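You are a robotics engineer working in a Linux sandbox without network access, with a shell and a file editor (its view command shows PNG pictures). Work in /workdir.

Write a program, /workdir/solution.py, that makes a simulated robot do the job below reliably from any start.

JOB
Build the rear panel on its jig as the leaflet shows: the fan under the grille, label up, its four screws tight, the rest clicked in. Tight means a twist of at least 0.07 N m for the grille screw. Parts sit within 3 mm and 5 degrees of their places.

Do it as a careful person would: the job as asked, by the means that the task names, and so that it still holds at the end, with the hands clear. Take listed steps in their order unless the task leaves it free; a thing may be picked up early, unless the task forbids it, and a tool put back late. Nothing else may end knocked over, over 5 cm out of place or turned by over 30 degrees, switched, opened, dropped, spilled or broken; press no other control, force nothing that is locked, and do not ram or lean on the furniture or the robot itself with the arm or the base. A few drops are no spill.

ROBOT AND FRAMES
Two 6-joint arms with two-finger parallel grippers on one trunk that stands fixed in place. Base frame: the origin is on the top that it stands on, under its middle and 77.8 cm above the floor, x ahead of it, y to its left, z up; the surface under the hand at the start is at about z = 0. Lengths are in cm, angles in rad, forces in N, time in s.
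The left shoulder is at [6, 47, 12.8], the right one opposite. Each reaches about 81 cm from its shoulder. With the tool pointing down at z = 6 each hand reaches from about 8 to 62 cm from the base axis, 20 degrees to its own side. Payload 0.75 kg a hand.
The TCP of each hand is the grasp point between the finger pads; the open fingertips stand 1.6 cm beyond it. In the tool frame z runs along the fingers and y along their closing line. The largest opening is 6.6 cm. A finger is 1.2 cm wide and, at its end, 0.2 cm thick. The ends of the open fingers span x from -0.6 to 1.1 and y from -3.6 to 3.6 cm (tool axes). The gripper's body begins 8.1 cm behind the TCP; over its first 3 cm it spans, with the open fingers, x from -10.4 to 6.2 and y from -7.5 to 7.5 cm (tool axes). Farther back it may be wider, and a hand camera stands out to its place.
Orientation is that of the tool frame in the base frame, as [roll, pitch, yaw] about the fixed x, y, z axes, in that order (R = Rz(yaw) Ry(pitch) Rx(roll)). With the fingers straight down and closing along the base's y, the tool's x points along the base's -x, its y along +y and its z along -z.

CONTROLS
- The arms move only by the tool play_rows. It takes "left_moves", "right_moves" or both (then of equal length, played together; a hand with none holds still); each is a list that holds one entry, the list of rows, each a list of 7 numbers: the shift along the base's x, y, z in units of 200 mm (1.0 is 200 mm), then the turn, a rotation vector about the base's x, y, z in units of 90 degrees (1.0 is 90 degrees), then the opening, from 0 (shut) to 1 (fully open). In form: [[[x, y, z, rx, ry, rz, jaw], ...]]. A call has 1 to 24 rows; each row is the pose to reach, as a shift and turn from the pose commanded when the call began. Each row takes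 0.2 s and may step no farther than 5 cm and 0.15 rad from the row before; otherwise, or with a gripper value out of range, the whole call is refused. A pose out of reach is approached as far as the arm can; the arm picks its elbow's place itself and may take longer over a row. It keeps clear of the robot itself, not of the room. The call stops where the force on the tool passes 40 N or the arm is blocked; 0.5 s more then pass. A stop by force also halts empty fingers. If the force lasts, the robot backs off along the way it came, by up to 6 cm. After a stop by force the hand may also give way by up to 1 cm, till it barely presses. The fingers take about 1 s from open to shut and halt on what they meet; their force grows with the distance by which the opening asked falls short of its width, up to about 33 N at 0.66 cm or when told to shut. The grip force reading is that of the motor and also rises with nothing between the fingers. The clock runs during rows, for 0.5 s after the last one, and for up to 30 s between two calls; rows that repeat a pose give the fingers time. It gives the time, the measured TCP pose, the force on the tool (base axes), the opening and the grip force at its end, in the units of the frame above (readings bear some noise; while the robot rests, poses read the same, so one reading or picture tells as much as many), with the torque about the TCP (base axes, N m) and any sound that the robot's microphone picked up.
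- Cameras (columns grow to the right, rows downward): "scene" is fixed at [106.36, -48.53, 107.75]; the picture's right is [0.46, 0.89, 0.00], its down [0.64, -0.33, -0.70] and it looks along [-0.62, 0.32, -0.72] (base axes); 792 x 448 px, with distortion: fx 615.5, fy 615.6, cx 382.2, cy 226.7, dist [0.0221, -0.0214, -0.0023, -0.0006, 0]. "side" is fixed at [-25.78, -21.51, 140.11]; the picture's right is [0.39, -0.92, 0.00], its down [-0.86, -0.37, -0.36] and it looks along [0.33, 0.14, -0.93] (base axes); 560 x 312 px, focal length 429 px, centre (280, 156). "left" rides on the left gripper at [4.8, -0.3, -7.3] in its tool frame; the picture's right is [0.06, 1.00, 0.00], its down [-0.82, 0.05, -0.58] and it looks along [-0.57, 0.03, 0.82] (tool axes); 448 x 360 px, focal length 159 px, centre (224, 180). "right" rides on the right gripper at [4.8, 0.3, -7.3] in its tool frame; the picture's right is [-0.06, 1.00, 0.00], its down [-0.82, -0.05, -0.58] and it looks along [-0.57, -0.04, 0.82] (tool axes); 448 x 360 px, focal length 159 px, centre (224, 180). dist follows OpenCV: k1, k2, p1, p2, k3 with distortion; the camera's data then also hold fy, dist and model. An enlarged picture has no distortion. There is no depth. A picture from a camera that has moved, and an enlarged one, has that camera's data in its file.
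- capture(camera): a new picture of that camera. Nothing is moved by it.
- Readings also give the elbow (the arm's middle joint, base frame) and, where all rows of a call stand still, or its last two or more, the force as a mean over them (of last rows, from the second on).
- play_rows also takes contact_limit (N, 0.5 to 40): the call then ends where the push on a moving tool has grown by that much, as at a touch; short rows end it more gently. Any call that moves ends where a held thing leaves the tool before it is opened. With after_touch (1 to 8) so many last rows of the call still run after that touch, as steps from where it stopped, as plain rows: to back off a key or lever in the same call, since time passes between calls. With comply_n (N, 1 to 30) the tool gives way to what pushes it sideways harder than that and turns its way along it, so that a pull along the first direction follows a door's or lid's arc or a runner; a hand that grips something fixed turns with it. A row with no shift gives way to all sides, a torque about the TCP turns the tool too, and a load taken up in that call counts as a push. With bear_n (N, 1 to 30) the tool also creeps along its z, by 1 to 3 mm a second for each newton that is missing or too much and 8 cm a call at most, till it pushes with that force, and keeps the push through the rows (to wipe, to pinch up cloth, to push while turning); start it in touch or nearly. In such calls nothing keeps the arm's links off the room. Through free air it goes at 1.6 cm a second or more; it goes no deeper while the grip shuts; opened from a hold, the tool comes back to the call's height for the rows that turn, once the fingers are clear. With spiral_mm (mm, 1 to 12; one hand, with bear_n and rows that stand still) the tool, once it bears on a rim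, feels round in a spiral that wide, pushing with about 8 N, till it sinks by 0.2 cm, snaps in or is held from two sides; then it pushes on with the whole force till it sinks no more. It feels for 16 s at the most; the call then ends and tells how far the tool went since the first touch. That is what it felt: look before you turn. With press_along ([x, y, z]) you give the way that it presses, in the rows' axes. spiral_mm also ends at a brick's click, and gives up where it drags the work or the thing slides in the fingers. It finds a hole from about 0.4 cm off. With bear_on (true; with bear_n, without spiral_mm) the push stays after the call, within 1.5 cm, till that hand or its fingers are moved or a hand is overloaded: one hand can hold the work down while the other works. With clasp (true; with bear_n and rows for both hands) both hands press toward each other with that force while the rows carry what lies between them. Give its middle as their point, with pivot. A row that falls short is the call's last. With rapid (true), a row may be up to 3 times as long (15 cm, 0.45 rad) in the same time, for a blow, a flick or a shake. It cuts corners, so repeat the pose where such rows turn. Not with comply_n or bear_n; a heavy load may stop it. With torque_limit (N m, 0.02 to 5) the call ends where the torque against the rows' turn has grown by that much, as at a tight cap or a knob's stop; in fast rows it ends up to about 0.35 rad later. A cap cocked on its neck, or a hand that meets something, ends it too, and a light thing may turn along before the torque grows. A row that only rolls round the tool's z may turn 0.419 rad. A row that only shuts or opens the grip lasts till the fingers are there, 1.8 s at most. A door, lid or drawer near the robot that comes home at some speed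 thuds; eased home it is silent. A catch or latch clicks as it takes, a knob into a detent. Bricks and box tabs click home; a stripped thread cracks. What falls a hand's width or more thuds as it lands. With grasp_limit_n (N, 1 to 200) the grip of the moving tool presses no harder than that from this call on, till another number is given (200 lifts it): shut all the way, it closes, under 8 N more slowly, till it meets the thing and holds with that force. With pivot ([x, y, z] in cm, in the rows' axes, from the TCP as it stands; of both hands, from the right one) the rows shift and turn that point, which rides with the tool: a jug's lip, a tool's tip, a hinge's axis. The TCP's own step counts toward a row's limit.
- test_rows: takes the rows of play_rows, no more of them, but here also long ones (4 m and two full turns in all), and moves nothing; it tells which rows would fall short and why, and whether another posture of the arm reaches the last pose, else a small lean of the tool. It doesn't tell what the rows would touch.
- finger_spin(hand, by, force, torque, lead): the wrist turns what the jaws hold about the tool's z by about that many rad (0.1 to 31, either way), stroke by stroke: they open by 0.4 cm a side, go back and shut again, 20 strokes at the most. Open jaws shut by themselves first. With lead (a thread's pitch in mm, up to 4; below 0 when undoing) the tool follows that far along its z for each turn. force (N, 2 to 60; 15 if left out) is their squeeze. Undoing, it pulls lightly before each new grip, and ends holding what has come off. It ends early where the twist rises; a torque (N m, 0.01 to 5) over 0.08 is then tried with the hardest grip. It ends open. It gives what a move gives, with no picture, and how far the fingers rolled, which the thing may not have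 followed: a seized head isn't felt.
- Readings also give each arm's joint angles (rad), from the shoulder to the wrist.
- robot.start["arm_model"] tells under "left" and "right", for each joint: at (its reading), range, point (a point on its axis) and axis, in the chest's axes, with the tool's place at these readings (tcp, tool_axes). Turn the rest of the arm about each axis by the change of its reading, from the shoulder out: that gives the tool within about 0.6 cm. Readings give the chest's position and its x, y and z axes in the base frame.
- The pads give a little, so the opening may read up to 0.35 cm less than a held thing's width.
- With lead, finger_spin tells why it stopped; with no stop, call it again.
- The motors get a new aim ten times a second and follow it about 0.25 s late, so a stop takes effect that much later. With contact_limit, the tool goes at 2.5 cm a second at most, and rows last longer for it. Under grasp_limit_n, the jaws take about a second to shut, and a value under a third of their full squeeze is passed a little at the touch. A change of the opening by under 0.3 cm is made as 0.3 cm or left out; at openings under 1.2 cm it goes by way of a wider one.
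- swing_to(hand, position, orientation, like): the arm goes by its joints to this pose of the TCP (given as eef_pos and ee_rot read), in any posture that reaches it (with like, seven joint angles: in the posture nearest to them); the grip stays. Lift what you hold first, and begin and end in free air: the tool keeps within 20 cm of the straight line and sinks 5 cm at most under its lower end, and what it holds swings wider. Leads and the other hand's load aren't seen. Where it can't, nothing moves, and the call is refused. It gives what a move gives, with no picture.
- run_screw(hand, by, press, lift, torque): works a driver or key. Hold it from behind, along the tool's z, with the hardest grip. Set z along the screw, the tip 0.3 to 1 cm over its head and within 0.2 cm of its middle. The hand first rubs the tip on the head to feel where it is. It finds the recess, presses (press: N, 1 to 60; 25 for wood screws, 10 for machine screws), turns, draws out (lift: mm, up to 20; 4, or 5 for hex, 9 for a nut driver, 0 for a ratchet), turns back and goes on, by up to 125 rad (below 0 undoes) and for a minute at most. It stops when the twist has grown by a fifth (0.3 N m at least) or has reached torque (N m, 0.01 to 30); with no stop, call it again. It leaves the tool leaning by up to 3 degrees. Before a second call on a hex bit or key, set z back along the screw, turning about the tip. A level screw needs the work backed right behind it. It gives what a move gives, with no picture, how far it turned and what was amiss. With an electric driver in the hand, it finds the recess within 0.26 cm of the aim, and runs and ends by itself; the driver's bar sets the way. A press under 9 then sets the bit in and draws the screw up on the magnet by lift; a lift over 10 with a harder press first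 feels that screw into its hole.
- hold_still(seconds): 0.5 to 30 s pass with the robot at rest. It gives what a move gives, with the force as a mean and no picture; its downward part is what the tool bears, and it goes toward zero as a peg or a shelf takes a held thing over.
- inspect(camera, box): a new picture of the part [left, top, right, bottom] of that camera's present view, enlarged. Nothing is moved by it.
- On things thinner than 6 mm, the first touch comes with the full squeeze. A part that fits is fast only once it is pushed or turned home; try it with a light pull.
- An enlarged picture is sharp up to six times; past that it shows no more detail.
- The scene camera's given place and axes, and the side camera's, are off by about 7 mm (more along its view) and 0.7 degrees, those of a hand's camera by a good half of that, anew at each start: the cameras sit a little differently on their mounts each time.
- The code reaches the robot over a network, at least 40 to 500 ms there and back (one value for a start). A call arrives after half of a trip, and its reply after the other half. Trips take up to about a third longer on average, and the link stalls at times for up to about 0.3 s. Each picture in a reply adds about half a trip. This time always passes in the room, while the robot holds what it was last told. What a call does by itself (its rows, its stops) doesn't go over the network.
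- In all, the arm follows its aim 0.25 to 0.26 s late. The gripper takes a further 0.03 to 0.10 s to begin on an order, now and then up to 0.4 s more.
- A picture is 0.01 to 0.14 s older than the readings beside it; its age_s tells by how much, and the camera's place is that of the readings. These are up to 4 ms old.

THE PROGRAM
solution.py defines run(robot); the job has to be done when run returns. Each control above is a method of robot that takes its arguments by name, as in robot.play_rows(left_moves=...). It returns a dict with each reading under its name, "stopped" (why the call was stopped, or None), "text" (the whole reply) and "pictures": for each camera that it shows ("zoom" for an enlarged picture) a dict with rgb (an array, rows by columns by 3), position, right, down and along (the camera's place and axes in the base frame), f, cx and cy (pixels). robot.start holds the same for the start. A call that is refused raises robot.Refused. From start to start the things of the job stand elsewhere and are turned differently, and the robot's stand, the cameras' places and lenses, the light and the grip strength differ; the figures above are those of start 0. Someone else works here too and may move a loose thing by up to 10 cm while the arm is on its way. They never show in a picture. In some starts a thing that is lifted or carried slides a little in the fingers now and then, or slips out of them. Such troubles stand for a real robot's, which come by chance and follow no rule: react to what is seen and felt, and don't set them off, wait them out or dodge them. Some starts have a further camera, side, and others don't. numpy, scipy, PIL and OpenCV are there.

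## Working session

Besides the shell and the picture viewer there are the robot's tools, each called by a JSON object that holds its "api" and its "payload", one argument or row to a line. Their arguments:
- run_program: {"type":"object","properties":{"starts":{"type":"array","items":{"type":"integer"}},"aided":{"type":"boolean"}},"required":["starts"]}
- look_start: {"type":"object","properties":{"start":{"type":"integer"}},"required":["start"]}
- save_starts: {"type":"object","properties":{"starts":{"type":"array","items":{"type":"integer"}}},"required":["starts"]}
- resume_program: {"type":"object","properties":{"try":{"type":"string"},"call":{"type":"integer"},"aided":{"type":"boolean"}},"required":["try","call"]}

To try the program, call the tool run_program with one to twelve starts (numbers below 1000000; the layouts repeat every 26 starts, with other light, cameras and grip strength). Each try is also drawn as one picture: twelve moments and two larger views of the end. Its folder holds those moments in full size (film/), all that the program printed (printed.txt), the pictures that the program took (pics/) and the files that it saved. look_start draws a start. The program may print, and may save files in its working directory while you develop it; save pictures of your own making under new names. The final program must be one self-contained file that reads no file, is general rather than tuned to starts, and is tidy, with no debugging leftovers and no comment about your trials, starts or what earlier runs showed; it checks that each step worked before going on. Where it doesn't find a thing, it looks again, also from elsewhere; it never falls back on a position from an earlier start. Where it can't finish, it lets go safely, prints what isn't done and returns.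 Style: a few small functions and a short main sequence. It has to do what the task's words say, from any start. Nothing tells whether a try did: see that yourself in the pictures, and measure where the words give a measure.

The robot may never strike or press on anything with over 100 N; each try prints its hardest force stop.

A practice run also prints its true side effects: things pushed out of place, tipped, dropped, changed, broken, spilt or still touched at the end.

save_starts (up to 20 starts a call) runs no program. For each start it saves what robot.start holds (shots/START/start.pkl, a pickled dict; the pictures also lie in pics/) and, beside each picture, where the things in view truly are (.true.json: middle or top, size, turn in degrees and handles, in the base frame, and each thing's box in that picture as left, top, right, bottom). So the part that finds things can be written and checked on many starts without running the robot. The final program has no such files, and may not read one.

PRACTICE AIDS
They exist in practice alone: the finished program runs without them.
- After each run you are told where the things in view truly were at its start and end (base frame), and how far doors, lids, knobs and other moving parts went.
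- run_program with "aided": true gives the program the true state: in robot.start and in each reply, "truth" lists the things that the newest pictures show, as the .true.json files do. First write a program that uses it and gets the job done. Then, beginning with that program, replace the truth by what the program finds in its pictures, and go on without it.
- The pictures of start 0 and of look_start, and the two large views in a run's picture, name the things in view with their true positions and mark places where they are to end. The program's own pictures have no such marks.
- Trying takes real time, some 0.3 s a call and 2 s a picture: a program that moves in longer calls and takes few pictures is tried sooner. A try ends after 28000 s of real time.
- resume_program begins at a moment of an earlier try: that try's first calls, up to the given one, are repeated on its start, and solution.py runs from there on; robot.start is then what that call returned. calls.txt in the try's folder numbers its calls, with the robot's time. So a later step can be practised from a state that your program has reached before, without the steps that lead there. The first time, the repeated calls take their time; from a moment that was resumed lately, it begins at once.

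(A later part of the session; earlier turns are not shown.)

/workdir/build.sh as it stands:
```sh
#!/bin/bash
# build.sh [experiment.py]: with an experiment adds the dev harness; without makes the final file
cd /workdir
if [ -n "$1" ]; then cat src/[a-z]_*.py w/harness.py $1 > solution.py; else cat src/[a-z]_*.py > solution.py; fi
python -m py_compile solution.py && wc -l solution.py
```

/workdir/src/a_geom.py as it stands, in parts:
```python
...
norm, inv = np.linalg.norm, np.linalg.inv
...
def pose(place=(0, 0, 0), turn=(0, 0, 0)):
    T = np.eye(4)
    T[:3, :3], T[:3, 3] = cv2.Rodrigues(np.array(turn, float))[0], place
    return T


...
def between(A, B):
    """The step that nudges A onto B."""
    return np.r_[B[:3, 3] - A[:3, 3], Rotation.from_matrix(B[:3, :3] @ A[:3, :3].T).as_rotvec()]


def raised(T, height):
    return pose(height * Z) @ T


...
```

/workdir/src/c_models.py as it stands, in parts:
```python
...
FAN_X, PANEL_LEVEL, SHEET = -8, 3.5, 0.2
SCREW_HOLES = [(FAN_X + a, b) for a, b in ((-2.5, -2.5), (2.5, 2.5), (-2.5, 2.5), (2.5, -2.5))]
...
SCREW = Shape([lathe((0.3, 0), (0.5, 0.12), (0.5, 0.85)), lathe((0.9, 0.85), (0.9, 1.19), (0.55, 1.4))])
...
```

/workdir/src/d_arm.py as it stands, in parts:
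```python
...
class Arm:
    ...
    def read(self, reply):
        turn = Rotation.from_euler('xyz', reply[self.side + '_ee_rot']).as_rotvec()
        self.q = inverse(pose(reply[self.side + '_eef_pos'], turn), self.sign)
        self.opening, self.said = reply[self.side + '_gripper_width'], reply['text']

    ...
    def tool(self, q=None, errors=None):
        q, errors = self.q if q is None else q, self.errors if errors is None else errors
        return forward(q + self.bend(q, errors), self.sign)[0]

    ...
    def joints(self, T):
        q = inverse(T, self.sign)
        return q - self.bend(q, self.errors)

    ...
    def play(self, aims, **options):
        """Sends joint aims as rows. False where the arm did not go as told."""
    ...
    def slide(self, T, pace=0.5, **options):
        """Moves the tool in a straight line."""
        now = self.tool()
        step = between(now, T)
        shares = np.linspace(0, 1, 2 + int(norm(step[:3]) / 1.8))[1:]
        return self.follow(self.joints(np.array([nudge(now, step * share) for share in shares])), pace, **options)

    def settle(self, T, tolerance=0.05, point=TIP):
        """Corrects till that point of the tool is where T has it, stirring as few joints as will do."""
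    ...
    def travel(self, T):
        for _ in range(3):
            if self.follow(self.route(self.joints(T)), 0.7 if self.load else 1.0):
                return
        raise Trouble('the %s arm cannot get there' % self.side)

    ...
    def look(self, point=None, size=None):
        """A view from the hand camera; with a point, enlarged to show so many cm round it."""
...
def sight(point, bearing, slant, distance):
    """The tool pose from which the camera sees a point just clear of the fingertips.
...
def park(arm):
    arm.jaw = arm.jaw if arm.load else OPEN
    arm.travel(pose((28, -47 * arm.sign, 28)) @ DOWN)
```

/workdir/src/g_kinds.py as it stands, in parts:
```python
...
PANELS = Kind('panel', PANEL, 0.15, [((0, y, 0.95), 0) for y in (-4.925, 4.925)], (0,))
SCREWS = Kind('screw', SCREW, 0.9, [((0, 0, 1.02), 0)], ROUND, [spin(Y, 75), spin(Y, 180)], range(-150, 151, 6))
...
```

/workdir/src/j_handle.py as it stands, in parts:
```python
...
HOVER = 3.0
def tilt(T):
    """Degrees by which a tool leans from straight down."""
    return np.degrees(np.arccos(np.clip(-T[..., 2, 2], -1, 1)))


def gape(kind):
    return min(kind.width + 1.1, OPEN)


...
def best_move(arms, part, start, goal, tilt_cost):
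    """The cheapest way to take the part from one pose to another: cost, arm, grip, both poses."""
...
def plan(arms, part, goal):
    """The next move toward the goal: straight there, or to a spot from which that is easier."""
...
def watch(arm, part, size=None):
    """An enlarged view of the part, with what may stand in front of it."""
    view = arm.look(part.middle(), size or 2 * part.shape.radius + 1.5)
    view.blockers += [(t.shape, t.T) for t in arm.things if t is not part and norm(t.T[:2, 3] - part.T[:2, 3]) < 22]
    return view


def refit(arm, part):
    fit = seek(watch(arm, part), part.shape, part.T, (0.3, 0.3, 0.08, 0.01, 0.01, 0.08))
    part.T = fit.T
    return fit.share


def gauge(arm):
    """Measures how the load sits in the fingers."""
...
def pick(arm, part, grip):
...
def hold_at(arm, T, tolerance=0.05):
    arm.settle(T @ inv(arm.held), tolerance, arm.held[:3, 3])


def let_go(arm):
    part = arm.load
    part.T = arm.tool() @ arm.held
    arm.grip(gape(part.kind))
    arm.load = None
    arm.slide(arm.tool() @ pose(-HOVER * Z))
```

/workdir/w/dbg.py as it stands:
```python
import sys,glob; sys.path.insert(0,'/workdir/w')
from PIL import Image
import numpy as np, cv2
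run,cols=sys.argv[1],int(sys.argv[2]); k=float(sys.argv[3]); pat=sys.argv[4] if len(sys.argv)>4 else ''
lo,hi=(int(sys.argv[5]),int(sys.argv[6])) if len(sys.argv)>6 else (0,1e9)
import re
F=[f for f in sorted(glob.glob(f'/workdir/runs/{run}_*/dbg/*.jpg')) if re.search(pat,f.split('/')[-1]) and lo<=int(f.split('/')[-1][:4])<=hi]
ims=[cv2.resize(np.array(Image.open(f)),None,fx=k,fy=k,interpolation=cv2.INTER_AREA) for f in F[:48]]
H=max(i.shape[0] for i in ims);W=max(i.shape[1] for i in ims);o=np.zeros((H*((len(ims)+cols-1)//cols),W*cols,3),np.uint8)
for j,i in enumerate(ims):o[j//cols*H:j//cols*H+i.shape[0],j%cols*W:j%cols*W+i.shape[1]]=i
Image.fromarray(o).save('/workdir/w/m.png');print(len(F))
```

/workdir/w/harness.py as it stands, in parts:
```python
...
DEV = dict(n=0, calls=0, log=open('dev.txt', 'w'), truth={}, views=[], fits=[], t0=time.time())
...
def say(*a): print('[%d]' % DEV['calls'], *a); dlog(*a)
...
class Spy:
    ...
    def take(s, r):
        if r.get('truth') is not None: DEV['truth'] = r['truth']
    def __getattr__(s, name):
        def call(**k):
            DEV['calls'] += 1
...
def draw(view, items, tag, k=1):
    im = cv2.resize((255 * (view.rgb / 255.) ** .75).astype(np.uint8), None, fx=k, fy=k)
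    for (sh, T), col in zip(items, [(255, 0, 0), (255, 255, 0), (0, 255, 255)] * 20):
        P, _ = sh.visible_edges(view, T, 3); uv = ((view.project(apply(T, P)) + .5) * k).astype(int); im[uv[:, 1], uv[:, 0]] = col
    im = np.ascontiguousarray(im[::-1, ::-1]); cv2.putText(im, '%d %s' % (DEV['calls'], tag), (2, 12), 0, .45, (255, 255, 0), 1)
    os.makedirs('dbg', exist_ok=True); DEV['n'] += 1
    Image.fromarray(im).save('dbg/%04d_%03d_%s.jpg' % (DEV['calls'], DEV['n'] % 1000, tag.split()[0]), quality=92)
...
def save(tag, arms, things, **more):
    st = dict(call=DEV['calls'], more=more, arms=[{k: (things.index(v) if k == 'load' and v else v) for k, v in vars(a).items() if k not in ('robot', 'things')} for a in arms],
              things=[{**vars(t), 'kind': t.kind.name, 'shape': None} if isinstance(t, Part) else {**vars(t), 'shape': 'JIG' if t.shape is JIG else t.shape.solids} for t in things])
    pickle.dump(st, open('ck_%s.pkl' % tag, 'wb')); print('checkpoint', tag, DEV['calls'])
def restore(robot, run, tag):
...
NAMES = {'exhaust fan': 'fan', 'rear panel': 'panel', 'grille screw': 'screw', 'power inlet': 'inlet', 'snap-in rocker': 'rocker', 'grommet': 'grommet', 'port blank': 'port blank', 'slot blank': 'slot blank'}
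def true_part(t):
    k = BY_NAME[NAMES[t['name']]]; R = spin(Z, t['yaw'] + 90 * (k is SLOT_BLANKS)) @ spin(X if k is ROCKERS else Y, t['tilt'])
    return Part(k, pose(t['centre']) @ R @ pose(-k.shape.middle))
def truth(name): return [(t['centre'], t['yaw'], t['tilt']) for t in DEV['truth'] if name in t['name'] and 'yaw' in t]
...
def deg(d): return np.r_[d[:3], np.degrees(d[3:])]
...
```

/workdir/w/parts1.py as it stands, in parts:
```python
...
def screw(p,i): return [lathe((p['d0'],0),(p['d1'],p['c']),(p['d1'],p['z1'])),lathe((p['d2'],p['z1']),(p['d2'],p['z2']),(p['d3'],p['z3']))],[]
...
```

```bash
cd /workdir; head -c 2500 w/sum.txt; python -c "
import pickle
L=pickle.load(open('w/layouts.pkl','rb'))
for t in L[0][1]: print(t)
"; nproc; free -g
```

```text
===== 0 ['scene', 'right', 'left', 'side'] [35.98, 21.41, 22.73] [34.87, -6.2, 22.6] [106.36 -48.53 107.75] [6.0, 47.0, 0.0]
   cross screwdriver [34.5, -28.6, 10.1] -90.0 1 
   exhaust fan [15.1, -4.4, 1.3] -85.0 0 
   grille screw [26.7, -5.8, 1.4] -34.0 75 
   grille screw [32.8, -8.6, 0.7] 41.0 180 
   grille screw [36.3, -19.0, 0.4] 0.0 75 
   grommet [14.6, -30.0, 0.7] 161.0 0 
   grommet [22.8, -46.9, 0.7] 113.0 0 
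   port blank [33.0, 25.5, 0.9] -155.0 0 
   power inlet [33.5, 45.3, 1.3] 176.0 0 
   rear panel [40.4, 1.8, 0.8] -90.0 0 
   rear panel leaflet [59.3, -2.6, 13.3] -89.0 0 
   slot blank [17.6, 15.4, 0.9] -177.0 0 
   slot blank [21.9, 27.4, 0.9] -115.0 0 
   slot blank [40.6, 37.5, 0.9] 177.0 0 
   slot blank [49.0, 23.5, 0.9] -67.0 0 
   snap-in rocker [25.5, 34.8, 0.8] -49.0 82 
===== 1 ['scene', 'right', 'left', 'side'] [27.7, 39.48, 27.74] [39.57, -47.04, 20.46] [-13.66 -56.97  96.01] [6.0, 47.0, 0.0]
   electric cross screwdriver [34.4, -27.3, 15.9] -90.0 0 
   exhaust fan [8.3, 15.4, 1.3] -27.0 0 
   grille screw [11.7, -6.6, 0.4] -133.0 75 
   grille screw [15.2, -9.6, 0.4] -131.0 75 
   grille screw [4.7, -21.3, 0.4] -16.0 75 
   grommet [12.2, -15.3, 0.7] 167.0 0 
   grommet [25.5, -29.4, 0.7] 157.0 0 
   port blank [45.8, 38.3, 0.9] -70.0 0 
   power inlet [29.9, 48.1, 1.3] -120.0 0 
   rear panel [42.3, 10.1, 0.8] -86.0 0 
   slot blank [17.7, 31.5, 0.9] 57.0 0 
   slot blank [21.8, 52.3, 0.9] 44.0 0 
   slot blank [37.4, 34.0, 0.9] -176.0 0 
   slot blank [43.6, 56.5, 0.9] 78.0 0 
   snap-in rocker [6.3, 32.8, 0.8] 10.0 82 
   {'name': 'way bar (green end pushed in: it drives in; red: o', 'centre': [33.9, -27.3, 10.8], 'moves': 'slides', 'axis': [-1.0, 0.0, -0.01], 'now': 0.5, 'shut_open': [-0.5, 0.5]}
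===== 2 ['scene', 'right', 'left', 'side'] [32.06, 15.04, 22.72] [34.62, -7.65, 22.58] [-36.42 -67.37 112.93] [6.0, 47.0, 0.0]
   cross screwdriver [34.5, -28.6, 10.1] -90.0 1 
   exhaust fan [10.2, -1.2, 1.3] -179.0 0 
   grille screw [0.2, -12.2, 0.4] 9.0 75 
   grille screw [26.9, -4.4, 1.4] -161.0 75 
   grille screw [28.4, -8.6, 1.4] 108.0 75 
   grommet [13.9, -29.7, 0.7] 71.0 0 
   grommet [15.5, -12.5, 0.7] -99.0 0 
   port blank [53.3, 27.6, 0.9] 126.0 0 
   power inlet [10.0, 11.9, 1.3] 58.0 0 
   rear panel [41.4, -1.6, 0.8] -87.0 0 
   rear panel leaflet [61.4, -9.9, 13.3] -84.0 0 
   slot blank [14.8, 18.6, 0.9] 4.0 0 
   slot blank [20.5, 26.6, 0.9] 14.0 0 
   slot blank [31.3, 27.4, 0.9] -28.0 0 
   slot blank [{'name': 'exhaust fan', 'centre': [15.1, -4.4, 1.3], 'size': [6.0, 6.0, 2.5], 'yaw': -85.0, 'tilt': 0, 'foot_top_z': [0.0, 2.5]}
{'name': 'rear panel', 'centre': [40.4, 1.8, 0.8], 'size': [33.0, 10.0, 1.6], 'yaw': -90.0, 'tilt': 0, 'foot_top_z': [0.0, 1.6], 'box': [0, 86, 211, 152]}
{'name': 'grille screw', 'centre': [32.8, -8.6, 0.7], 'size': [0.9, 0.9, 1.4], 'yaw': 41.0, 'tilt': 180, 'foot_top_z': [0.0, 1.4], 'box': [23, 64, 36, 71]}
{'name': 'grille screw', 'centre': [26.7, -5.8, 1.4], 'size': [0.9, 0.9, 1.4], 'yaw': -34.0, 'tilt': 75, 'foot_top_z': [0.7, 2.0], 'box': [3, 0, 16, 16]}
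{'name': 'grille screw', 'centre': [36.3, -19.0, 0.4], 'size': [0.9, 0.9, 1.4], 'yaw': 0.0, 'tilt': 75, 'foot_top_z': [-0.3, 1.0]}
{'name': 'power inlet', 'centre': [33.5, 45.3, 1.3], 'size': [3.1, 2.4, 2.5], 'yaw': 176.0, 'tilt': 0, 'foot_top_z': [0.0, 2.5], 'box': [371, 70, 410, 96]}
{'name': 'snap-in rocker', 'centre': [25.5, 34.8, 0.8], 'size': [2.2, 1.6, 2.2], 'yaw': -49.0, 'tilt': 82, 'foot_top_z': [-0.2, 1.7], 'box': [327, 0, 354, 20]}
{'name': 'port blank', 'centre': [33.0, 25.5, 0.9], 'size': [10.6, 3.6, 1.7], 'yaw': -155.0, 'tilt': 0, 'foot_top_z': [0.0, 1.7], 'box': [233, 25, 276, 114]}
{'name': 'grommet', 'centre': [22.8, -46.9, 0.7], 'size': [2.3, 2.3, 1.4], 'yaw': 113.0, 'tilt': 0, 'foot_top_z': [0.0, 1.5]}
{'name': 'grommet', 'centre': [14.6, -30.0, 0.7], 'size': [2.3, 2.3, 1.4], 'yaw': 161.0, 'tilt': 0, 'foot_top_z': [0.0, 1.5]}
{'name': 'slot blank', 'centre': [49.0, 23.5, 0.9], 'size': [1.7, 7.8, 1.7], 'yaw': -67.0, 'tilt': 0, 'foot_top_z': [0.0, 1.7], 'box': [226, 148, 246, 180]}
{'name': 'slot blank', 'centre': [40.6, 37.5, 0.9], 'size': [1.7, 7.8, 1.7], 'yaw': 177.0, 'tilt': 0, 'foot_top_z': [0.0, 1.7], 'box': [294, 120, 340, 133]}
{'name': 'slot blank', 'centre': [21.9, 27.4, 0.9], 'size': [1.7, 7.8, 1.7], 'yaw': -115.0, 'tilt': 0, 'foot_top_z': [0.0, 1.7], 'box': [265, 0, 276, 6]}
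{'name': 'slot blank', 'centre': [17.6, 15.4, 0.9], 'size': [1.7, 7.8, 1.7], 'yaw': -177.0, 'tilt': 0, 'foot_top_z': [0.0, 1.7]}
{'name': 'cross screwdriver', 'centre': [34.5, -28.6, 10.1], 'size': [3.2, 2.8, 19.0], 'yaw': -90.0, 'tilt': 1, 'foot_top_z': [0.6, 19.6]}
{'name': 'rear panel leaflet', 'centre': [59.3, -2.6, 13.3], 'size': [42.0, 19.3, 26.5], 'yaw': -89.0, 'tilt': 0, 'foot_top_z': [0.0, 26.5], 'box': [0, 164, 215, 355]}
2
               total        used        free      shared  buff/cache   available
Mem:               3           0           3           0           0           3
Swap:              0           0           0
```

```bash
cd /workdir; ls runs/003_start1/pics runs/004_start1/pics runs/012_start0/pics runs/013_start0/pics runs/014_start0/pics | head -120; grep -rn -i leaflet exp w/*.py | head
```

```text
runs/003_start1/pics:
000_left.json
000_left.png
000_right.json
000_right.png
000_scene.json
000_scene.png
000_side.json
000_side.png

runs/004_start1/pics:
000_left.json
000_left.png
000_right.json
000_right.png
000_scene.json
000_scene.png
000_side.json
000_side.png
001_zoom.json
001_zoom.png
002_zoom.json
002_zoom.png
003_zoom.json
003_zoom.png
004_zoom.json
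004_zoom.png
005_zoom.json
005_zoom.png
006_zoom.json
006_zoom.png
007_zoom.json
007_zoom.png
008_zoom.json
008_zoom.png
009_zoom.json
009_zoom.png
011_zoom.json
011_zoom.png
012_zoom.json
012_zoom.png

runs/012_start0/pics:
000_left.json
000_left.png
000_right.json
000_right.png
000_scene.json
000_scene.png
000_side.json
000_side.png
010_left.json
010_left.png
013_left.json
013_left.png
015_left.json
015_left.png
018_left.json
018_left.png
020_left.json
020_left.png
023_left.json
023_left.png
025_left.json
025_left.png
028_left.json
028_left.png
030_left.json
030_left.png
033_left.json
033_left.png
035_zoom.json
035_zoom.png
037_zoom.json
037_zoom.png
041_right.json
041_right.png
044_right.json
044_right.png
046_right.json
046_right.png
049_right.json
049_right.png

runs/013_start0/pics:
000_left.json
000_left.png
000_right.json
000_right.png
000_scene.json
000_scene.png
000_side.json
000_side.png
010_left.json
010_left.png
013_left.json
013_left.png
015_left.json
015_left.png
018_left.json
018_left.png
020_left.json
020_left.png
023_left.json
023_left.png
025_left.json
025_left.png
029_left.json
029_left.png
034_left.json
034_left.png
037_left.json
037_left.png
040_left.json
040_left.png
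042_zoom.json
042_zoom.png
044_zoom.json
044_zoom.png
048_right.jsonls: cannot access 'runs/014_start0/pics': No such file or directory
```

```bash
cd /workdir; cat exp/e4.py exp/e5.py; cat runs/019_start0/calls.txt | tail -5
```

```text
def fine(arm, T, noise=0.0015, wr=8):
    tip = lambda q: arm.tool(q) @ pose(TIP)
    W = np.repeat([1, wr], 3); now = tip(arm.q)
    J = np.array([between(now, tip(arm.q + d)) * W for d in np.eye(6) * 1e-3]).T * 1e3
    miss = between(now, T @ pose(TIP)) * W; best = None
    for use in product((0, 1), repeat=6):
        A = J * use; step = np.linalg.lstsq(A, miss, rcond=None)[0]
        cost = norm(A @ step - miss) ** 2 + norm(A * noise) ** 2
        if best is None or cost < best[0]: best = cost, step * use
    return best[1]
def experiment(robot):
    arms, things, jig = restore(robot, '015', 'a'); L, R = arms
    rng = np.random.default_rng(1); LOG = []
    for arm in arms:
        for k in range(8):
            T = pose((rng.uniform(18, 30), -arm.sign * rng.uniform(2, 14), 9)) @ spin(Z, rng.choice([0, 90, -90])) @ spin(Y, rng.choice([0, 0, 30])) @ DOWN
            if arm.gaps(arm.joints(T)[None], 3, .5)[0] < 1: continue
            arm.travel(raised(T, 3))
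            for mode in (0, 1):
                if mode: arm.slide(raised(T, 3))
                arm.slide(T); errs = []
                for it in range(6):
                    m = between(arm.tool() @ pose(TIP), T @ pose(TIP)); errs.append(norm(m[:3]) * 10)
                    if it == 5: break
                    q0, lag0 = arm.q, arm.lag.copy(); goal = arm.joints(T) if mode == 0 else arm.q + fine(arm, T)
                    arm.follow([goal])
                    LOG.append(dict(side=arm.side, k=k, mode=mode, it=it, q0=q0, goal=goal, q=arm.q, aim=inverse(arm.aim, arm.sign), lag=lag0))
                dlog('RES', arm.side, mode, np.round(errs, 1), np.degrees(norm(m[3:])).round(2))
        park(arm)
    pickle.dump(LOG, open('log.pkl', 'wb'))
def experiment(robot):
    arms, things, jig = restore(robot, '015', 'a'); L, R = arms
    L.travel(pose((24, 8, 9)) @ DOWN); L.resync(); q0 = inverse(L.aim, -1); c = np.zeros(6)
    def go(tag, *steps):
        nonlocal c
        r = robot.play_rows(left_moves=[[[*(np.array(s) / np.repeat([20, np.pi / 2], 3)).tolist(), 1] for s in steps]]); c = c + steps[-1]; L.read(r)
        j = np.array(r['left_joint angles'])[[0, 1, 3, 4, 5, 6]]; d = between(L.aim, forward(L.q, -1)[0])
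        dlog('RES', tag, 'cmd', (c * [10, 10, 10, 1e3, 1e3, 1e3]).round(1), 'is', (d * [10, 10, 10, 1e3, 1e3, 1e3]).round(1), 'q', ((L.q - q0) * 1e3).round().astype(int), ((j - q0) * 1e3).round().astype(int))
    z = np.zeros(6); e = np.eye(6)
    for _ in range(6): go('A', z, z)
    for _ in range(10): go('B', e[2] * -.04, e[2] * -.04)
    for _ in range(8): go('C', e[2] * 1, e[2] * 2, e[2], z, z)
    for _ in range(8): go('D', e[5] * .001, e[5] * .001)
    for _ in range(4): go('E', *[z] * 12)
235 427.6 s play_rows
236 429.1 s play_rows
237 430.6 s play_rows
238 432.2 s play_rows
239 432.6 s inspect
```

```bash
cd /workdir; cat > exp/e7.py <<'EOF'
def relocate(part, off=(.68, .15, 0)):
    ts = [true_part(t) for t in DEV['truth'] if NAMES.get(t['name']) == part.kind.name and 'yaw' in t]
    part.T = pose(off) @ min(ts, key=lambda t: norm(t.T[:3, 3] - part.T[:3, 3])).T
def experiment(robot):
    arms, things, jig = restore(robot, '019', 'c'); L, R = arms
    of = lambda k: [t for t in things if getattr(t, 'kind', None) is k]
    panel, = of(PANELS); goal = jig.T @ pose((0, 0, PANEL_LEVEL))
    arm, grip, start, target, final = plan(arms, panel, goal); say(arm.side, final, tilt(start @ grip), tilt(target @ grip), grip[:3, 3])
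    arm.jaw = gape(PANELS); arm.travel(panel.T @ grip @ pose(-8 * Z)); refit(arm, panel)
    arm.travel(panel.T @ grip @ pose(-3 * Z)); arm.look(); relocate(panel); arm.travel(panel.T @ grip @ pose(-3 * Z)); refit(arm, panel)
    pick(arm, panel, grip); say('held', deg(between(inv(grip), arm.held)), arm.opening, truth('panel'))
    r = robot.hold_still(seconds=2); gauge(arm); say(r['left_ft_force'], r['left_moment'], deg(between(inv(grip), arm.held)), truth('panel'))
    arm.slide(raised(arm.tool(), 5)); gauge(arm); say(deg(between(inv(grip), arm.held)), truth('panel'))
    save('d0', arms, things)
    arm.travel(raised(target, 3) @ inv(arm.held)); gauge(arm); say('held', deg(between(inv(grip), arm.held)), truth('panel'))
    save('d', arms, things)
EOF
./build.sh exp/e7.py
```

```text
1017 solution.py
```

{"api": "resume_program", "payload": {
  "try": "019_start0",
  "call": 223,
  "aided": true
}}

```text
start 0: the program ran to its end; ended at 415 s after 4 calls; force stops 0; side effects: none; picture: runs/021_start0/film.png
truly, at the start (base frame, cm): exhaust fan middle [15.1, -4.4, 1.3], turned -85.0 degrees; rear panel middle [40.4, 1.8, 0.8], turned -90.0 degrees; grille screw middle [32.8, -8.6, 0.7], turned 41.0 degrees; grille screw middle [26.7, -5.8, 1.4], turned -34.0 degrees; grille screw middle [36.3, -19.0, 0.4], turned 0.0 degrees; power inlet middle [33.5, 45.3, 1.3], turned 176.0 degrees; snap-in rocker middle [25.5, 34.8, 0.8], turned -49.0 degrees; port blank middle [33.0, 25.5, 0.9], turned -155.0 degrees; grommet middle [22.8, -46.9, 0.7], turned 113.0 degrees; grommet middle [14.6, -30.0, 0.7], turned 161.0 degrees; slot blank middle [49.0, 23.5, 0.9], turned -67.0 degrees; slot blank middle [40.6, 37.5, 0.9], turned 177.0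 degrees; slot blank middle [21.9, 27.4, 0.9], turned -115.0 degrees; slot blank middle [17.6, 15.4, 0.9], turned -177.0 degrees; cross screwdriver middle [34.5, -28.6, 10.1], turned -90.0 degrees; rear panel leaflet middle [59.3, -2.6, 13.3], turned -89.0 degrees
truly, at the end (base frame, cm): exhaust fan middle [25.8, 6.0, 2.3], turned -90.0 degrees; rear panel middle [43.5, -1.3, 0.8], turned -89.0 degrees; grille screw middle [36.3, -19.0, 0.4], turned 0.0 degrees; power inlet middle [33.5, 45.3, 1.3], turned 176.0 degrees; snap-in rocker middle [25.5, 34.8, 0.8], turned -49.0 degrees; port blank middle [33.0, 25.5, 0.9], turned -155.0 degrees; grommet middle [22.8, -46.9, 0.7], turned 113.0 degrees; grommet middle [14.6, -30.0, 0.7], turned 161.0 degrees; slot blank middle [49.0, 23.5, 0.9], turned -67.0 degrees; slot blank middle [40.6, 37.5, 0.9], turned 177.0 degrees; slot blank middle [21.9, 27.4, 0.9], turned -115.0 degrees; slot blank middle [17.6, 15.4, 0.9], turned -177.0 degrees; exhaust fan rotor middle [25.8, 6.0, 2.2], turned to -0.0 degrees (shut 0.0, open 360.0); electric cross screwdriver middle [34.4, -37.3, 15.9], turned -90.0 degrees; way bar (green end pushed in: it drives in; red: o middle [33.9, -37.3, 10.8], slid to 0.5 (shut -0.5, open 0.5); rear panel leaflet middle [59.3, -2.6, 13.3], turned -89.0 degrees
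truly, parts that move: way bar (green end pushed in: it drives in; red: o slides from -5 (shut) to 5 (open) mm: 5 at the start, 5 to 5 on the way, 5 at the end; exhaust fan rotor turns from 0 (shut) to 360 (open) degrees: 0 at the start, 0 to 0 on the way, -0 at the end
[223] left True 0.0 0.0 [ 0.35 -4.92  1.94]
Traceback (most recent call last):
  File "solution.py", line 998, in run
    try: experiment(Spy(robot))
         ~~~~~~~~~~^^^^^^^^^^^^
  File "solution.py", line 1011, in experiment
    arm.travel(panel.T @ grip @ pose(-3 * Z)); arm.look(); relocate(panel); arm.travel(panel.T @ grip @ pose(-3 * Z)); refit(arm, panel)
                                                                            ~~~~~~~~~~^^^^^^^^^^^^^^^^^^^^^^^^^^^^^^^
  File "solution.py", line 529, in travel
    if self.follow(self.route(self.joints(T)), 0.7 if self.load else 1.0):
                   ~~~~~~~~~~^^^^^^^^^^^^^^^^
  File "solution.py", line 525, in route
    raise Trouble('no clear way for the %s arm' % self.side)
<run_path>.Trouble: no clear way for the left arm

real 31 s, 227 calls
```

```bash
cd /workdir; python - <<'EOF'
s=open('exp/e7.py').read()
s=s.replace("relocate(panel); arm.travel(panel.T @ grip @ pose(-3 * Z)); refit(arm, panel)","relocate(panel)\n    old = arm; arm, grip, start, target, final = plan(arms, panel, goal); say(arm.side, final, tilt(start @ grip), tilt(target @ grip), grip[:3, 3])\n    if old is not arm: park(old)")
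s=s.replace("r['left_ft_force'], r['left_moment']","r[arm.side + '_ft_force'], r[arm.side + '_moment']")
open('exp/e7.py','w').write(s)
EOF
./build.sh exp/e7.py
```

```text
1019 solution.py
```

{"api": "resume_program", "payload": {
  "try": "019_start0",
  "call": 223,
  "aided": true
}}

```text
start 0: the program ran to its end; ended at 454 s after 25 calls; force stops 0; side effects: rp panel is still touched; picture: runs/022_start0/film.png
truly, at the start (base frame, cm): exhaust fan middle [15.1, -4.4, 1.3], turned -85.0 degrees; rear panel middle [40.4, 1.8, 0.8], turned -90.0 degrees; grille screw middle [32.8, -8.6, 0.7], turned 41.0 degrees; grille screw middle [26.7, -5.8, 1.4], turned -34.0 degrees; grille screw middle [36.3, -19.0, 0.4], turned 0.0 degrees; power inlet middle [33.5, 45.3, 1.3], turned 176.0 degrees; snap-in rocker middle [25.5, 34.8, 0.8], turned -49.0 degrees; port blank middle [33.0, 25.5, 0.9], turned -155.0 degrees; grommet middle [22.8, -46.9, 0.7], turned 113.0 degrees; grommet middle [14.6, -30.0, 0.7], turned 161.0 degrees; slot blank middle [49.0, 23.5, 0.9], turned -67.0 degrees; slot blank middle [40.6, 37.5, 0.9], turned 177.0 degrees; slot blank middle [21.9, 27.4, 0.9], turned -115.0 degrees; slot blank middle [17.6, 15.4, 0.9], turned -177.0 degrees; cross screwdriver middle [34.5, -28.6, 10.1], turned -90.0 degrees; rear panel leaflet middle [59.3, -2.6, 13.3], turned -89.0 degrees
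truly, at the end (base frame, cm): exhaust fan middle [25.8, 6.0, 2.3], turned -90.0 degrees; rear panel middle [25.9, -1.8, 9.0], turned -90.0 degrees; grille screw middle [12.6, -8.2, 0.4], turned -49.0 degrees; grille screw middle [36.3, -19.0, 0.4], turned -42.0 degrees; power inlet middle [33.5, 45.3, 1.3], turned 176.0 degrees; snap-in rocker middle [25.5, 34.8, 0.8], turned -49.0 degrees; port blank middle [33.0, 25.5, 0.9], turned -155.0 degrees; grommet middle [22.8, -46.9, 0.7], turned 113.0 degrees; grommet middle [14.6, -30.0, 0.7], turned 161.0 degrees; slot blank middle [49.0, 23.5, 0.9], turned -67.0 degrees; slot blank middle [40.6, 37.5, 0.9], turned 177.0 degrees; slot blank middle [21.9, 27.4, 0.9], turned -115.0 degrees; slot blank middle [17.6, 15.4, 0.9], turned -177.0 degrees; exhaust fan rotor middle [25.8, 6.0, 2.2], turned to -0.0 degrees (shut 0.0, open 360.0); cross screwdriver middle [34.5, -28.6, 10.1], turned -90.0 degrees; rear panel leaflet middle [59.3, -2.6, 13.3], turned -89.0 degrees
truly, parts that move: way bar (green end pushed in: it drives in; red: o slides from -5 (shut) to 5 (open) mm: 5 at the start, 5 to 5 on the way, 5 at the end; exhaust fan rotor turns from 0 (shut) to 360 (open) degrees: -0 at the start, -0 to -0 on the way, -0 at the end
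[223] left True 0.0 0.0 [ 0.35 -4.92  1.94]
[227] right True 1.2074182697257333e-06 0.0 [-0.35 -4.92  1.94]
[242] held [-0.03  0.08  0.05 -1.1   0.45 -0.34] 0.11 [([43.3, -1.5, 3.0], -89.0, 1)]
[244] [1.2, 1.7, -7.7] [0.14, 0.0, 0.01] [-0.03  0.1   0.01 -1.39  0.61 -0.32] [([43.3, -1.4, 3.2], -89.0, 1)]
[246] [-0.03  0.09  0.01 -1.7   0.72 -0.21] [([43.6, -1.0, 9.8], -89.0, 1)]
checkpoint d0 246
[248] held [-0.04  0.11  0.   -1.92  0.83 -0.22] [([25.9, -1.8, 9.0], -90.0, 3)]
checkpoint d 248
real 16 s, 248 calls
```

```bash
cd /workdir; python w/dbg.py 022 3 1; grep fit runs/022_start0/dev.txt
```

```text
6
[225] fit panel share 0.94 moved [ 0.06 -0.01 -0.02 -0.3  -0.49 -0.36] at [41.14  1.94 -0.02]
[230] fit panel share 0.85 moved [-0.   -0.04 -0.09  0.34 -0.28  0.26] at [44.18 -1.19 -0.09]
[242] fit panel share 0.78 moved [-0.11  0.   -0.01 -0.16  0.65  0.2 ] at [44.01 -1.41  2.06]
[244] fit panel share 0.84 moved [-0.02  0.01  0.03 -0.17  0.28 -0.02] at [44.03 -1.3   2.35]
[246] fit panel share 0.85 moved [ 0.   -0.    0.   -0.12  0.31 -0.11] at [44.36 -0.9   8.89]
[248] fit panel share 0.84 moved [-0.02  0.01  0.01 -0.11  0.22  0.01] at [26.64 -1.71  8.22]
```

View /workdir/w/m.png

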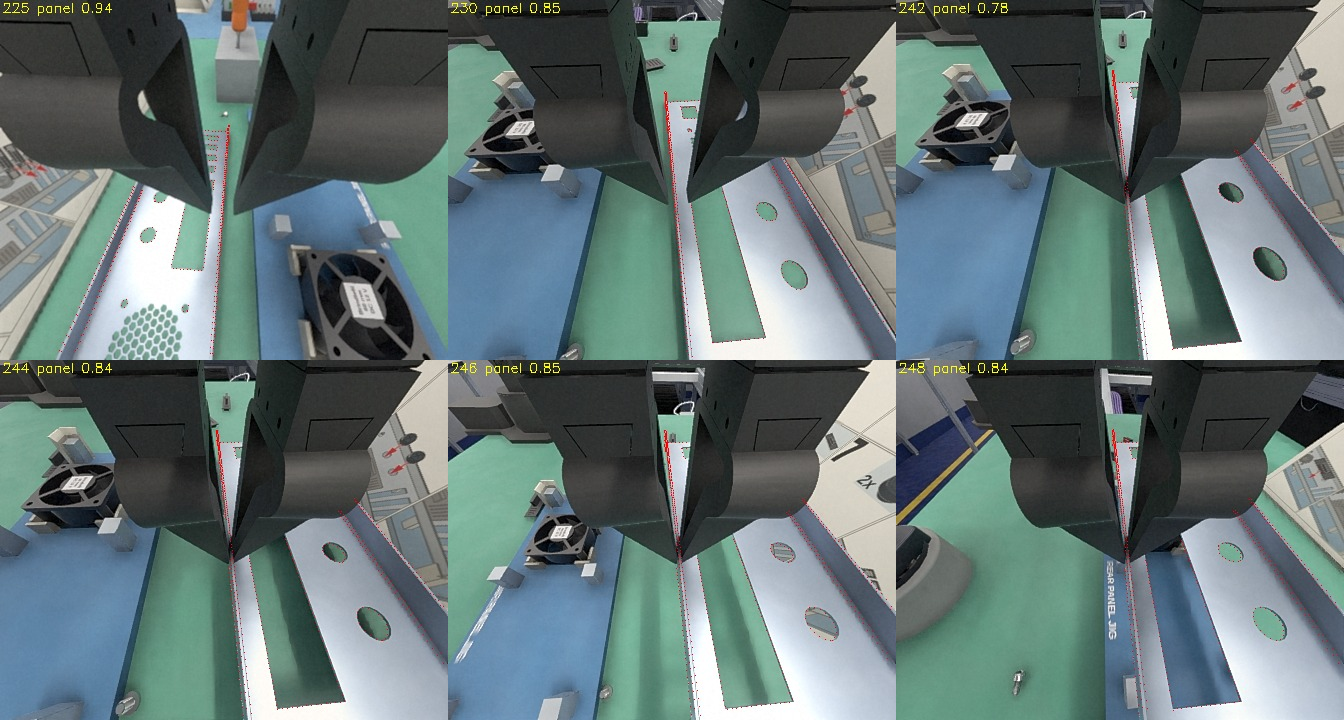

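```bash
cd /workdir; cat >> w/harness.py <<'EOF'
def relocate(part, off=(.68, .15, 0)):
    ts = [true_part(t) for t in DEV['truth'] if NAMES.get(t['name']) == part.kind.name and 'yaw' in t]
    part.T = pose(off) @ min(ts, key=lambda t: norm(t.T[:3, 3] - part.T[:3, 3])).T
def force(arm): return DEV['force'][arm.side]
EOF
python - <<'EOF'
s=open('/workdir/w/harness.py').read()
s=s.replace("        if r.get('truth') is not None: DEV['truth'] = r['truth']\n","        if r.get('truth') is not None: DEV['truth'] = r['truth']\n        if 'left_ft_force' in r: DEV['force'] = {k: r[k + '_ft_force'] for k in ('left', 'right')}\n")
open('/workdir/w/harness.py','w').write(s)
EOF
cat > exp/e8.py <<'EOF'
def experiment(robot):
    arms, things, jig = restore(robot, '022', 'd'); L, R = arms; arm = R
    of = lambda k: [t for t in things if getattr(t, 'kind', None) is k]
    panel, = of(PANELS); target = jig.T @ pose((0, 0, PANEL_LEVEL))
    hold_at(arm, raised(target, 1.6), 0.08); gauge(arm); hold_at(arm, raised(target, 1.4), 0.08); say(deg(between(target, arm.tool() @ arm.held)), truth('panel'))
    arm.slide(target @ inv(arm.held), .15, learn=False); say('down', deg(between(target, arm.tool() @ arm.held)))
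    for d in (.3, .6):
        arm.play([arm.joints(raised(target, -d) @ inv(arm.held)) + arm.lag.mean(0)] * 4); say(d, deg(between(target, arm.tool() @ arm.held)), force(arm))
    let_go(arm); refit(arm, panel); say('panel', deg(between(target, panel.T)), truth('panel'))
    arm.travel(sight(target[:3, 3], 90, 10, 25)); refit(arm, panel); say('panel', deg(between(target, panel.T)), truth('panel'))
    park(arm); save('e', arms, things)
    for s in of(SCREWS): say(s.T[:3, 3], s.T[:3, 2])
EOF
./build.sh exp/e8.py
```

```text
1018 solution.py
```

{"api": "resume_program", "payload": {
  "try": "022_start0",
  "call": 248,
  "aided": true
}}

```text
start 0: the program ran to its end; ended at 488 s after 21 calls; force stops 0; side effects: none; picture: runs/023_start0/film.png
truly, at the start (base frame, cm): exhaust fan middle [15.1, -4.4, 1.3], turned -85.0 degrees; rear panel middle [40.4, 1.8, 0.8], turned -90.0 degrees; grille screw middle [32.8, -8.6, 0.7], turned 41.0 degrees; grille screw middle [26.7, -5.8, 1.4], turned -34.0 degrees; grille screw middle [36.3, -19.0, 0.4], turned 0.0 degrees; power inlet middle [33.5, 45.3, 1.3], turned 176.0 degrees; snap-in rocker middle [25.5, 34.8, 0.8], turned -49.0 degrees; port blank middle [33.0, 25.5, 0.9], turned -155.0 degrees; grommet middle [22.8, -46.9, 0.7], turned 113.0 degrees; grommet middle [14.6, -30.0, 0.7], turned 161.0 degrees; slot blank middle [49.0, 23.5, 0.9], turned -67.0 degrees; slot blank middle [40.6, 37.5, 0.9], turned 177.0 degrees; slot blank middle [21.9, 27.4, 0.9], turned -115.0 degrees; slot blank middle [17.6, 15.4, 0.9], turned -177.0 degrees; cross screwdriver middle [34.5, -28.6, 10.1], turned -90.0 degrees; rear panel leaflet middle [59.3, -2.6, 13.3], turned -89.0 degrees
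truly, at the end (base frame, cm): exhaust fan middle [25.8, 6.0, 2.3], turned -90.0 degrees; rear panel middle [25.8, -2.0, 4.3], turned -90.0 degrees; grille screw middle [32.8, -8.6, 0.7], turned 41.0 degrees; grille screw middle [12.6, -8.2, 0.4], turned -49.0 degrees; grille screw middle [36.3, -19.0, 0.4], turned -42.0 degrees; grille screw middle [8.8, -14.6, 0.4], turned -157.0 degrees; power inlet middle [33.5, 45.3, 1.3], turned 176.0 degrees; snap-in rocker middle [25.5, 34.8, 0.8], turned -49.0 degrees; port blank middle [33.0, 25.5, 0.9], turned -155.0 degrees; grommet middle [22.8, -46.9, 0.7], turned 113.0 degrees; grommet middle [14.6, -30.0, 0.7], turned 161.0 degrees; slot blank middle [49.0, 23.5, 0.9], turned -67.0 degrees; slot blank middle [40.6, 37.5, 0.9], turned 177.0 degrees; slot blank middle [21.9, 27.4, 0.9], turned -115.0 degrees; slot blank middle [17.6, 15.4, 0.9], turned -177.0 degrees; electric cross screwdriver middle [34.4, -37.3, 15.9], turned -90.0 degrees
truly, parts that move: way bar (green end pushed in: it drives in; red: o slides from -5 (shut) to 5 (open) mm: 5 at the start, 5 to 5 on the way, 5 at the end; exhaust fan rotor turns from 0 (shut) to 360 (open) degrees: -0 at the start, -0 to -0 on the way, -0 at the end
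[260] [-0.02 -0.02  1.44 -0.04 -0.26  0.02] [([25.9, -2.0, 5.7], -90.0, 1)]
[261] down [-0.09 -0.04  0.24  0.24 -0.25  0.34]
[262] 0.3 [-0.1  -0.03  0.2   0.25 -0.25  0.23] [0.2, 4.0, -1.4]
[263] 0.6 [-0.13 -0.02  0.18  0.37 -0.35  0.12] [-0.4, 1.7, 1.3]
[266] panel [-0.03 -0.04 -0.02  0.21  0.11  0.15] [([25.8, -2.0, 4.3], -90.0, 0)]
[268] panel [ 0.   -0.06  0.02  0.11  0.23 -0.13] [([25.8, -2.0, 4.3], -90.0, 0)]
checkpoint e 269
[269] [33.48 -8.45  1.4 ] [ 0.  0. -1.]
[269] [13.12 -7.28  0.45] [-0.   -0.97  0.26]
[269] [ 36.3  -18.85   0.22] [0.97 0.   0.26]
[269] [ 10.1  -14.19   0.22] [-0.89 -0.38  0.26]
real 26 s, 269 calls
```

```bash
cd /workdir; cat > exp/e9.py <<'EOF'
def experiment(robot):
    arms, things, jig = restore(robot, '023', 'e'); L, R = arms
    of = lambda k: [t for t in things if getattr(t, 'kind', None) is k]
    panel, = of(PANELS); screw = of(SCREWS)[1]
    goal = panel.T @ pose((*SCREW_HOLES[0], 0.05))
    moves = [best_move([a], screw, screw.T, raised(goal, .2), 0.05) for a in arms]
    for m in moves: say(m[1].side, m[0], tilt(m[3] @ m[2]), tilt(m[4] @ m[2]), (m[4] @ m[2])[:3, 2], (m[4] @ m[2])[:3, 0])
    cost, arm, grip, screw.T, target = min(moves, key=lambda m: m[0])
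    arm.jaw = gape(SCREWS); arm.travel(screw.T @ grip @ pose(-HOVER * Z)); v = watch(arm, screw); draw(v, [(SCREW, screw.T)], 'screw')
    refit(arm, screw); say(truth('screw'))
    arm.settle(screw.T @ grip @ pose(-1.2 * Z), 0.1); refit(arm, screw)
    save('f', arms, things, grip=grip, target=target)
EOF
./build.sh exp/e9.py
```

```text
1018 solution.py
```

{"api": "resume_program", "payload": {
  "try": "023_start0",
  "call": 269,
  "aided": true
}}

```text
start 0: the program ran to its end; ended at 524 s after 18 calls; force stops 0; side effects: none; picture: runs/024_start0/film.png
truly, at the start (base frame, cm): exhaust fan middle [15.1, -4.4, 1.3], turned -85.0 degrees; rear panel middle [40.4, 1.8, 0.8], turned -90.0 degrees; grille screw middle [32.8, -8.6, 0.7], turned 41.0 degrees; grille screw middle [26.7, -5.8, 1.4], turned -34.0 degrees; grille screw middle [36.3, -19.0, 0.4], turned 0.0 degrees; power inlet middle [33.5, 45.3, 1.3], turned 176.0 degrees; snap-in rocker middle [25.5, 34.8, 0.8], turned -49.0 degrees; port blank middle [33.0, 25.5, 0.9], turned -155.0 degrees; grommet middle [22.8, -46.9, 0.7], turned 113.0 degrees; grommet middle [14.6, -30.0, 0.7], turned 161.0 degrees; slot blank middle [49.0, 23.5, 0.9], turned -67.0 degrees; slot blank middle [40.6, 37.5, 0.9], turned 177.0 degrees; slot blank middle [21.9, 27.4, 0.9], turned -115.0 degrees; slot blank middle [17.6, 15.4, 0.9], turned -177.0 degrees; cross screwdriver middle [34.5, -28.6, 10.1], turned -90.0 degrees; rear panel leaflet middle [59.3, -2.6, 13.3], turned -89.0 degrees
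truly, at the end (base frame, cm): exhaust fan middle [25.8, 6.0, 2.3], turned -90.0 degrees; rear panel middle [25.8, -2.0, 4.3], turned -90.0 degrees; grille screw middle [12.6, -8.2, 0.4], turned -49.0 degrees; grille screw middle [36.3, -19.0, 0.4], turned -42.0 degrees; power inlet middle [33.5, 45.3, 1.3], turned 176.0 degrees; snap-in rocker middle [25.5, 34.8, 0.8], turned -49.0 degrees; port blank middle [33.0, 25.5, 0.9], turned -155.0 degrees; grommet middle [22.8, -46.9, 0.7], turned 113.0 degrees; grommet middle [14.6, -30.0, 0.7], turned 161.0 degrees; slot blank middle [49.0, 23.5, 0.9], turned -67.0 degrees; slot blank middle [40.6, 37.5, 0.9], turned 177.0 degrees; slot blank middle [21.9, 27.4, 0.9], turned -115.0 degrees; slot blank middle [17.6, 15.4, 0.9], turned -177.0 degrees; exhaust fan rotor middle [25.8, 6.0, 2.2], turned to -0.0 degrees (shut 0.0, open 360.0); cross screwdriver middle [34.5, -28.6, 10.1], turned -90.0 degrees; way bar (green end pushed in: it drives in; red: o middle [33.9, -37.3, 10.8], slid to 0.5 (shut -0.5, open 0.5)
truly, parts that move: exhaust fan rotor turns from 0 (shut) to 360 (open) degrees: -0 at the start, -0 to -0 on the way, -0 at the end; way bar (green end pushed in: it drives in; red: o slides from -5 (shut) to 5 (open) mm: 5 at the start, 5 to 5 on the way, 5 at the end
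[269] left inf 134.94660334492082 149.88549377430698 [ 0.   -0.5   0.87] [-0.   -0.87 -0.5 ]
[269] right 1.3511903170567536 45.05339665507921 30.027613829560757 [ 0.17  0.47 -0.87] [-0.3  -0.81 -0.5 ]
[274] [([12.6, -8.2, 0.4], -49.0, 75), ([36.3, -19.0, 0.4], -42.0, 75), ([34.5, -28.6, 10.1], -90.0, 1)]
checkpoint f 287
real 20 s, 287 calls
```

```bash
cd /workdir; python w/dbg.py 024 3 1; grep fit runs/024_start0/dev.txt
```

```text
3
[274] fit screw share 0.35 moved [ 0.21 -0.01  0.01  0.11  0.02  2.7 ] at [13.32 -7.29  0.46]
[287] fit screw share 0.30 moved [-0.14  0.02  0.   -0.11  0.03  9.6 ] at [13.18 -7.27  0.46]
```

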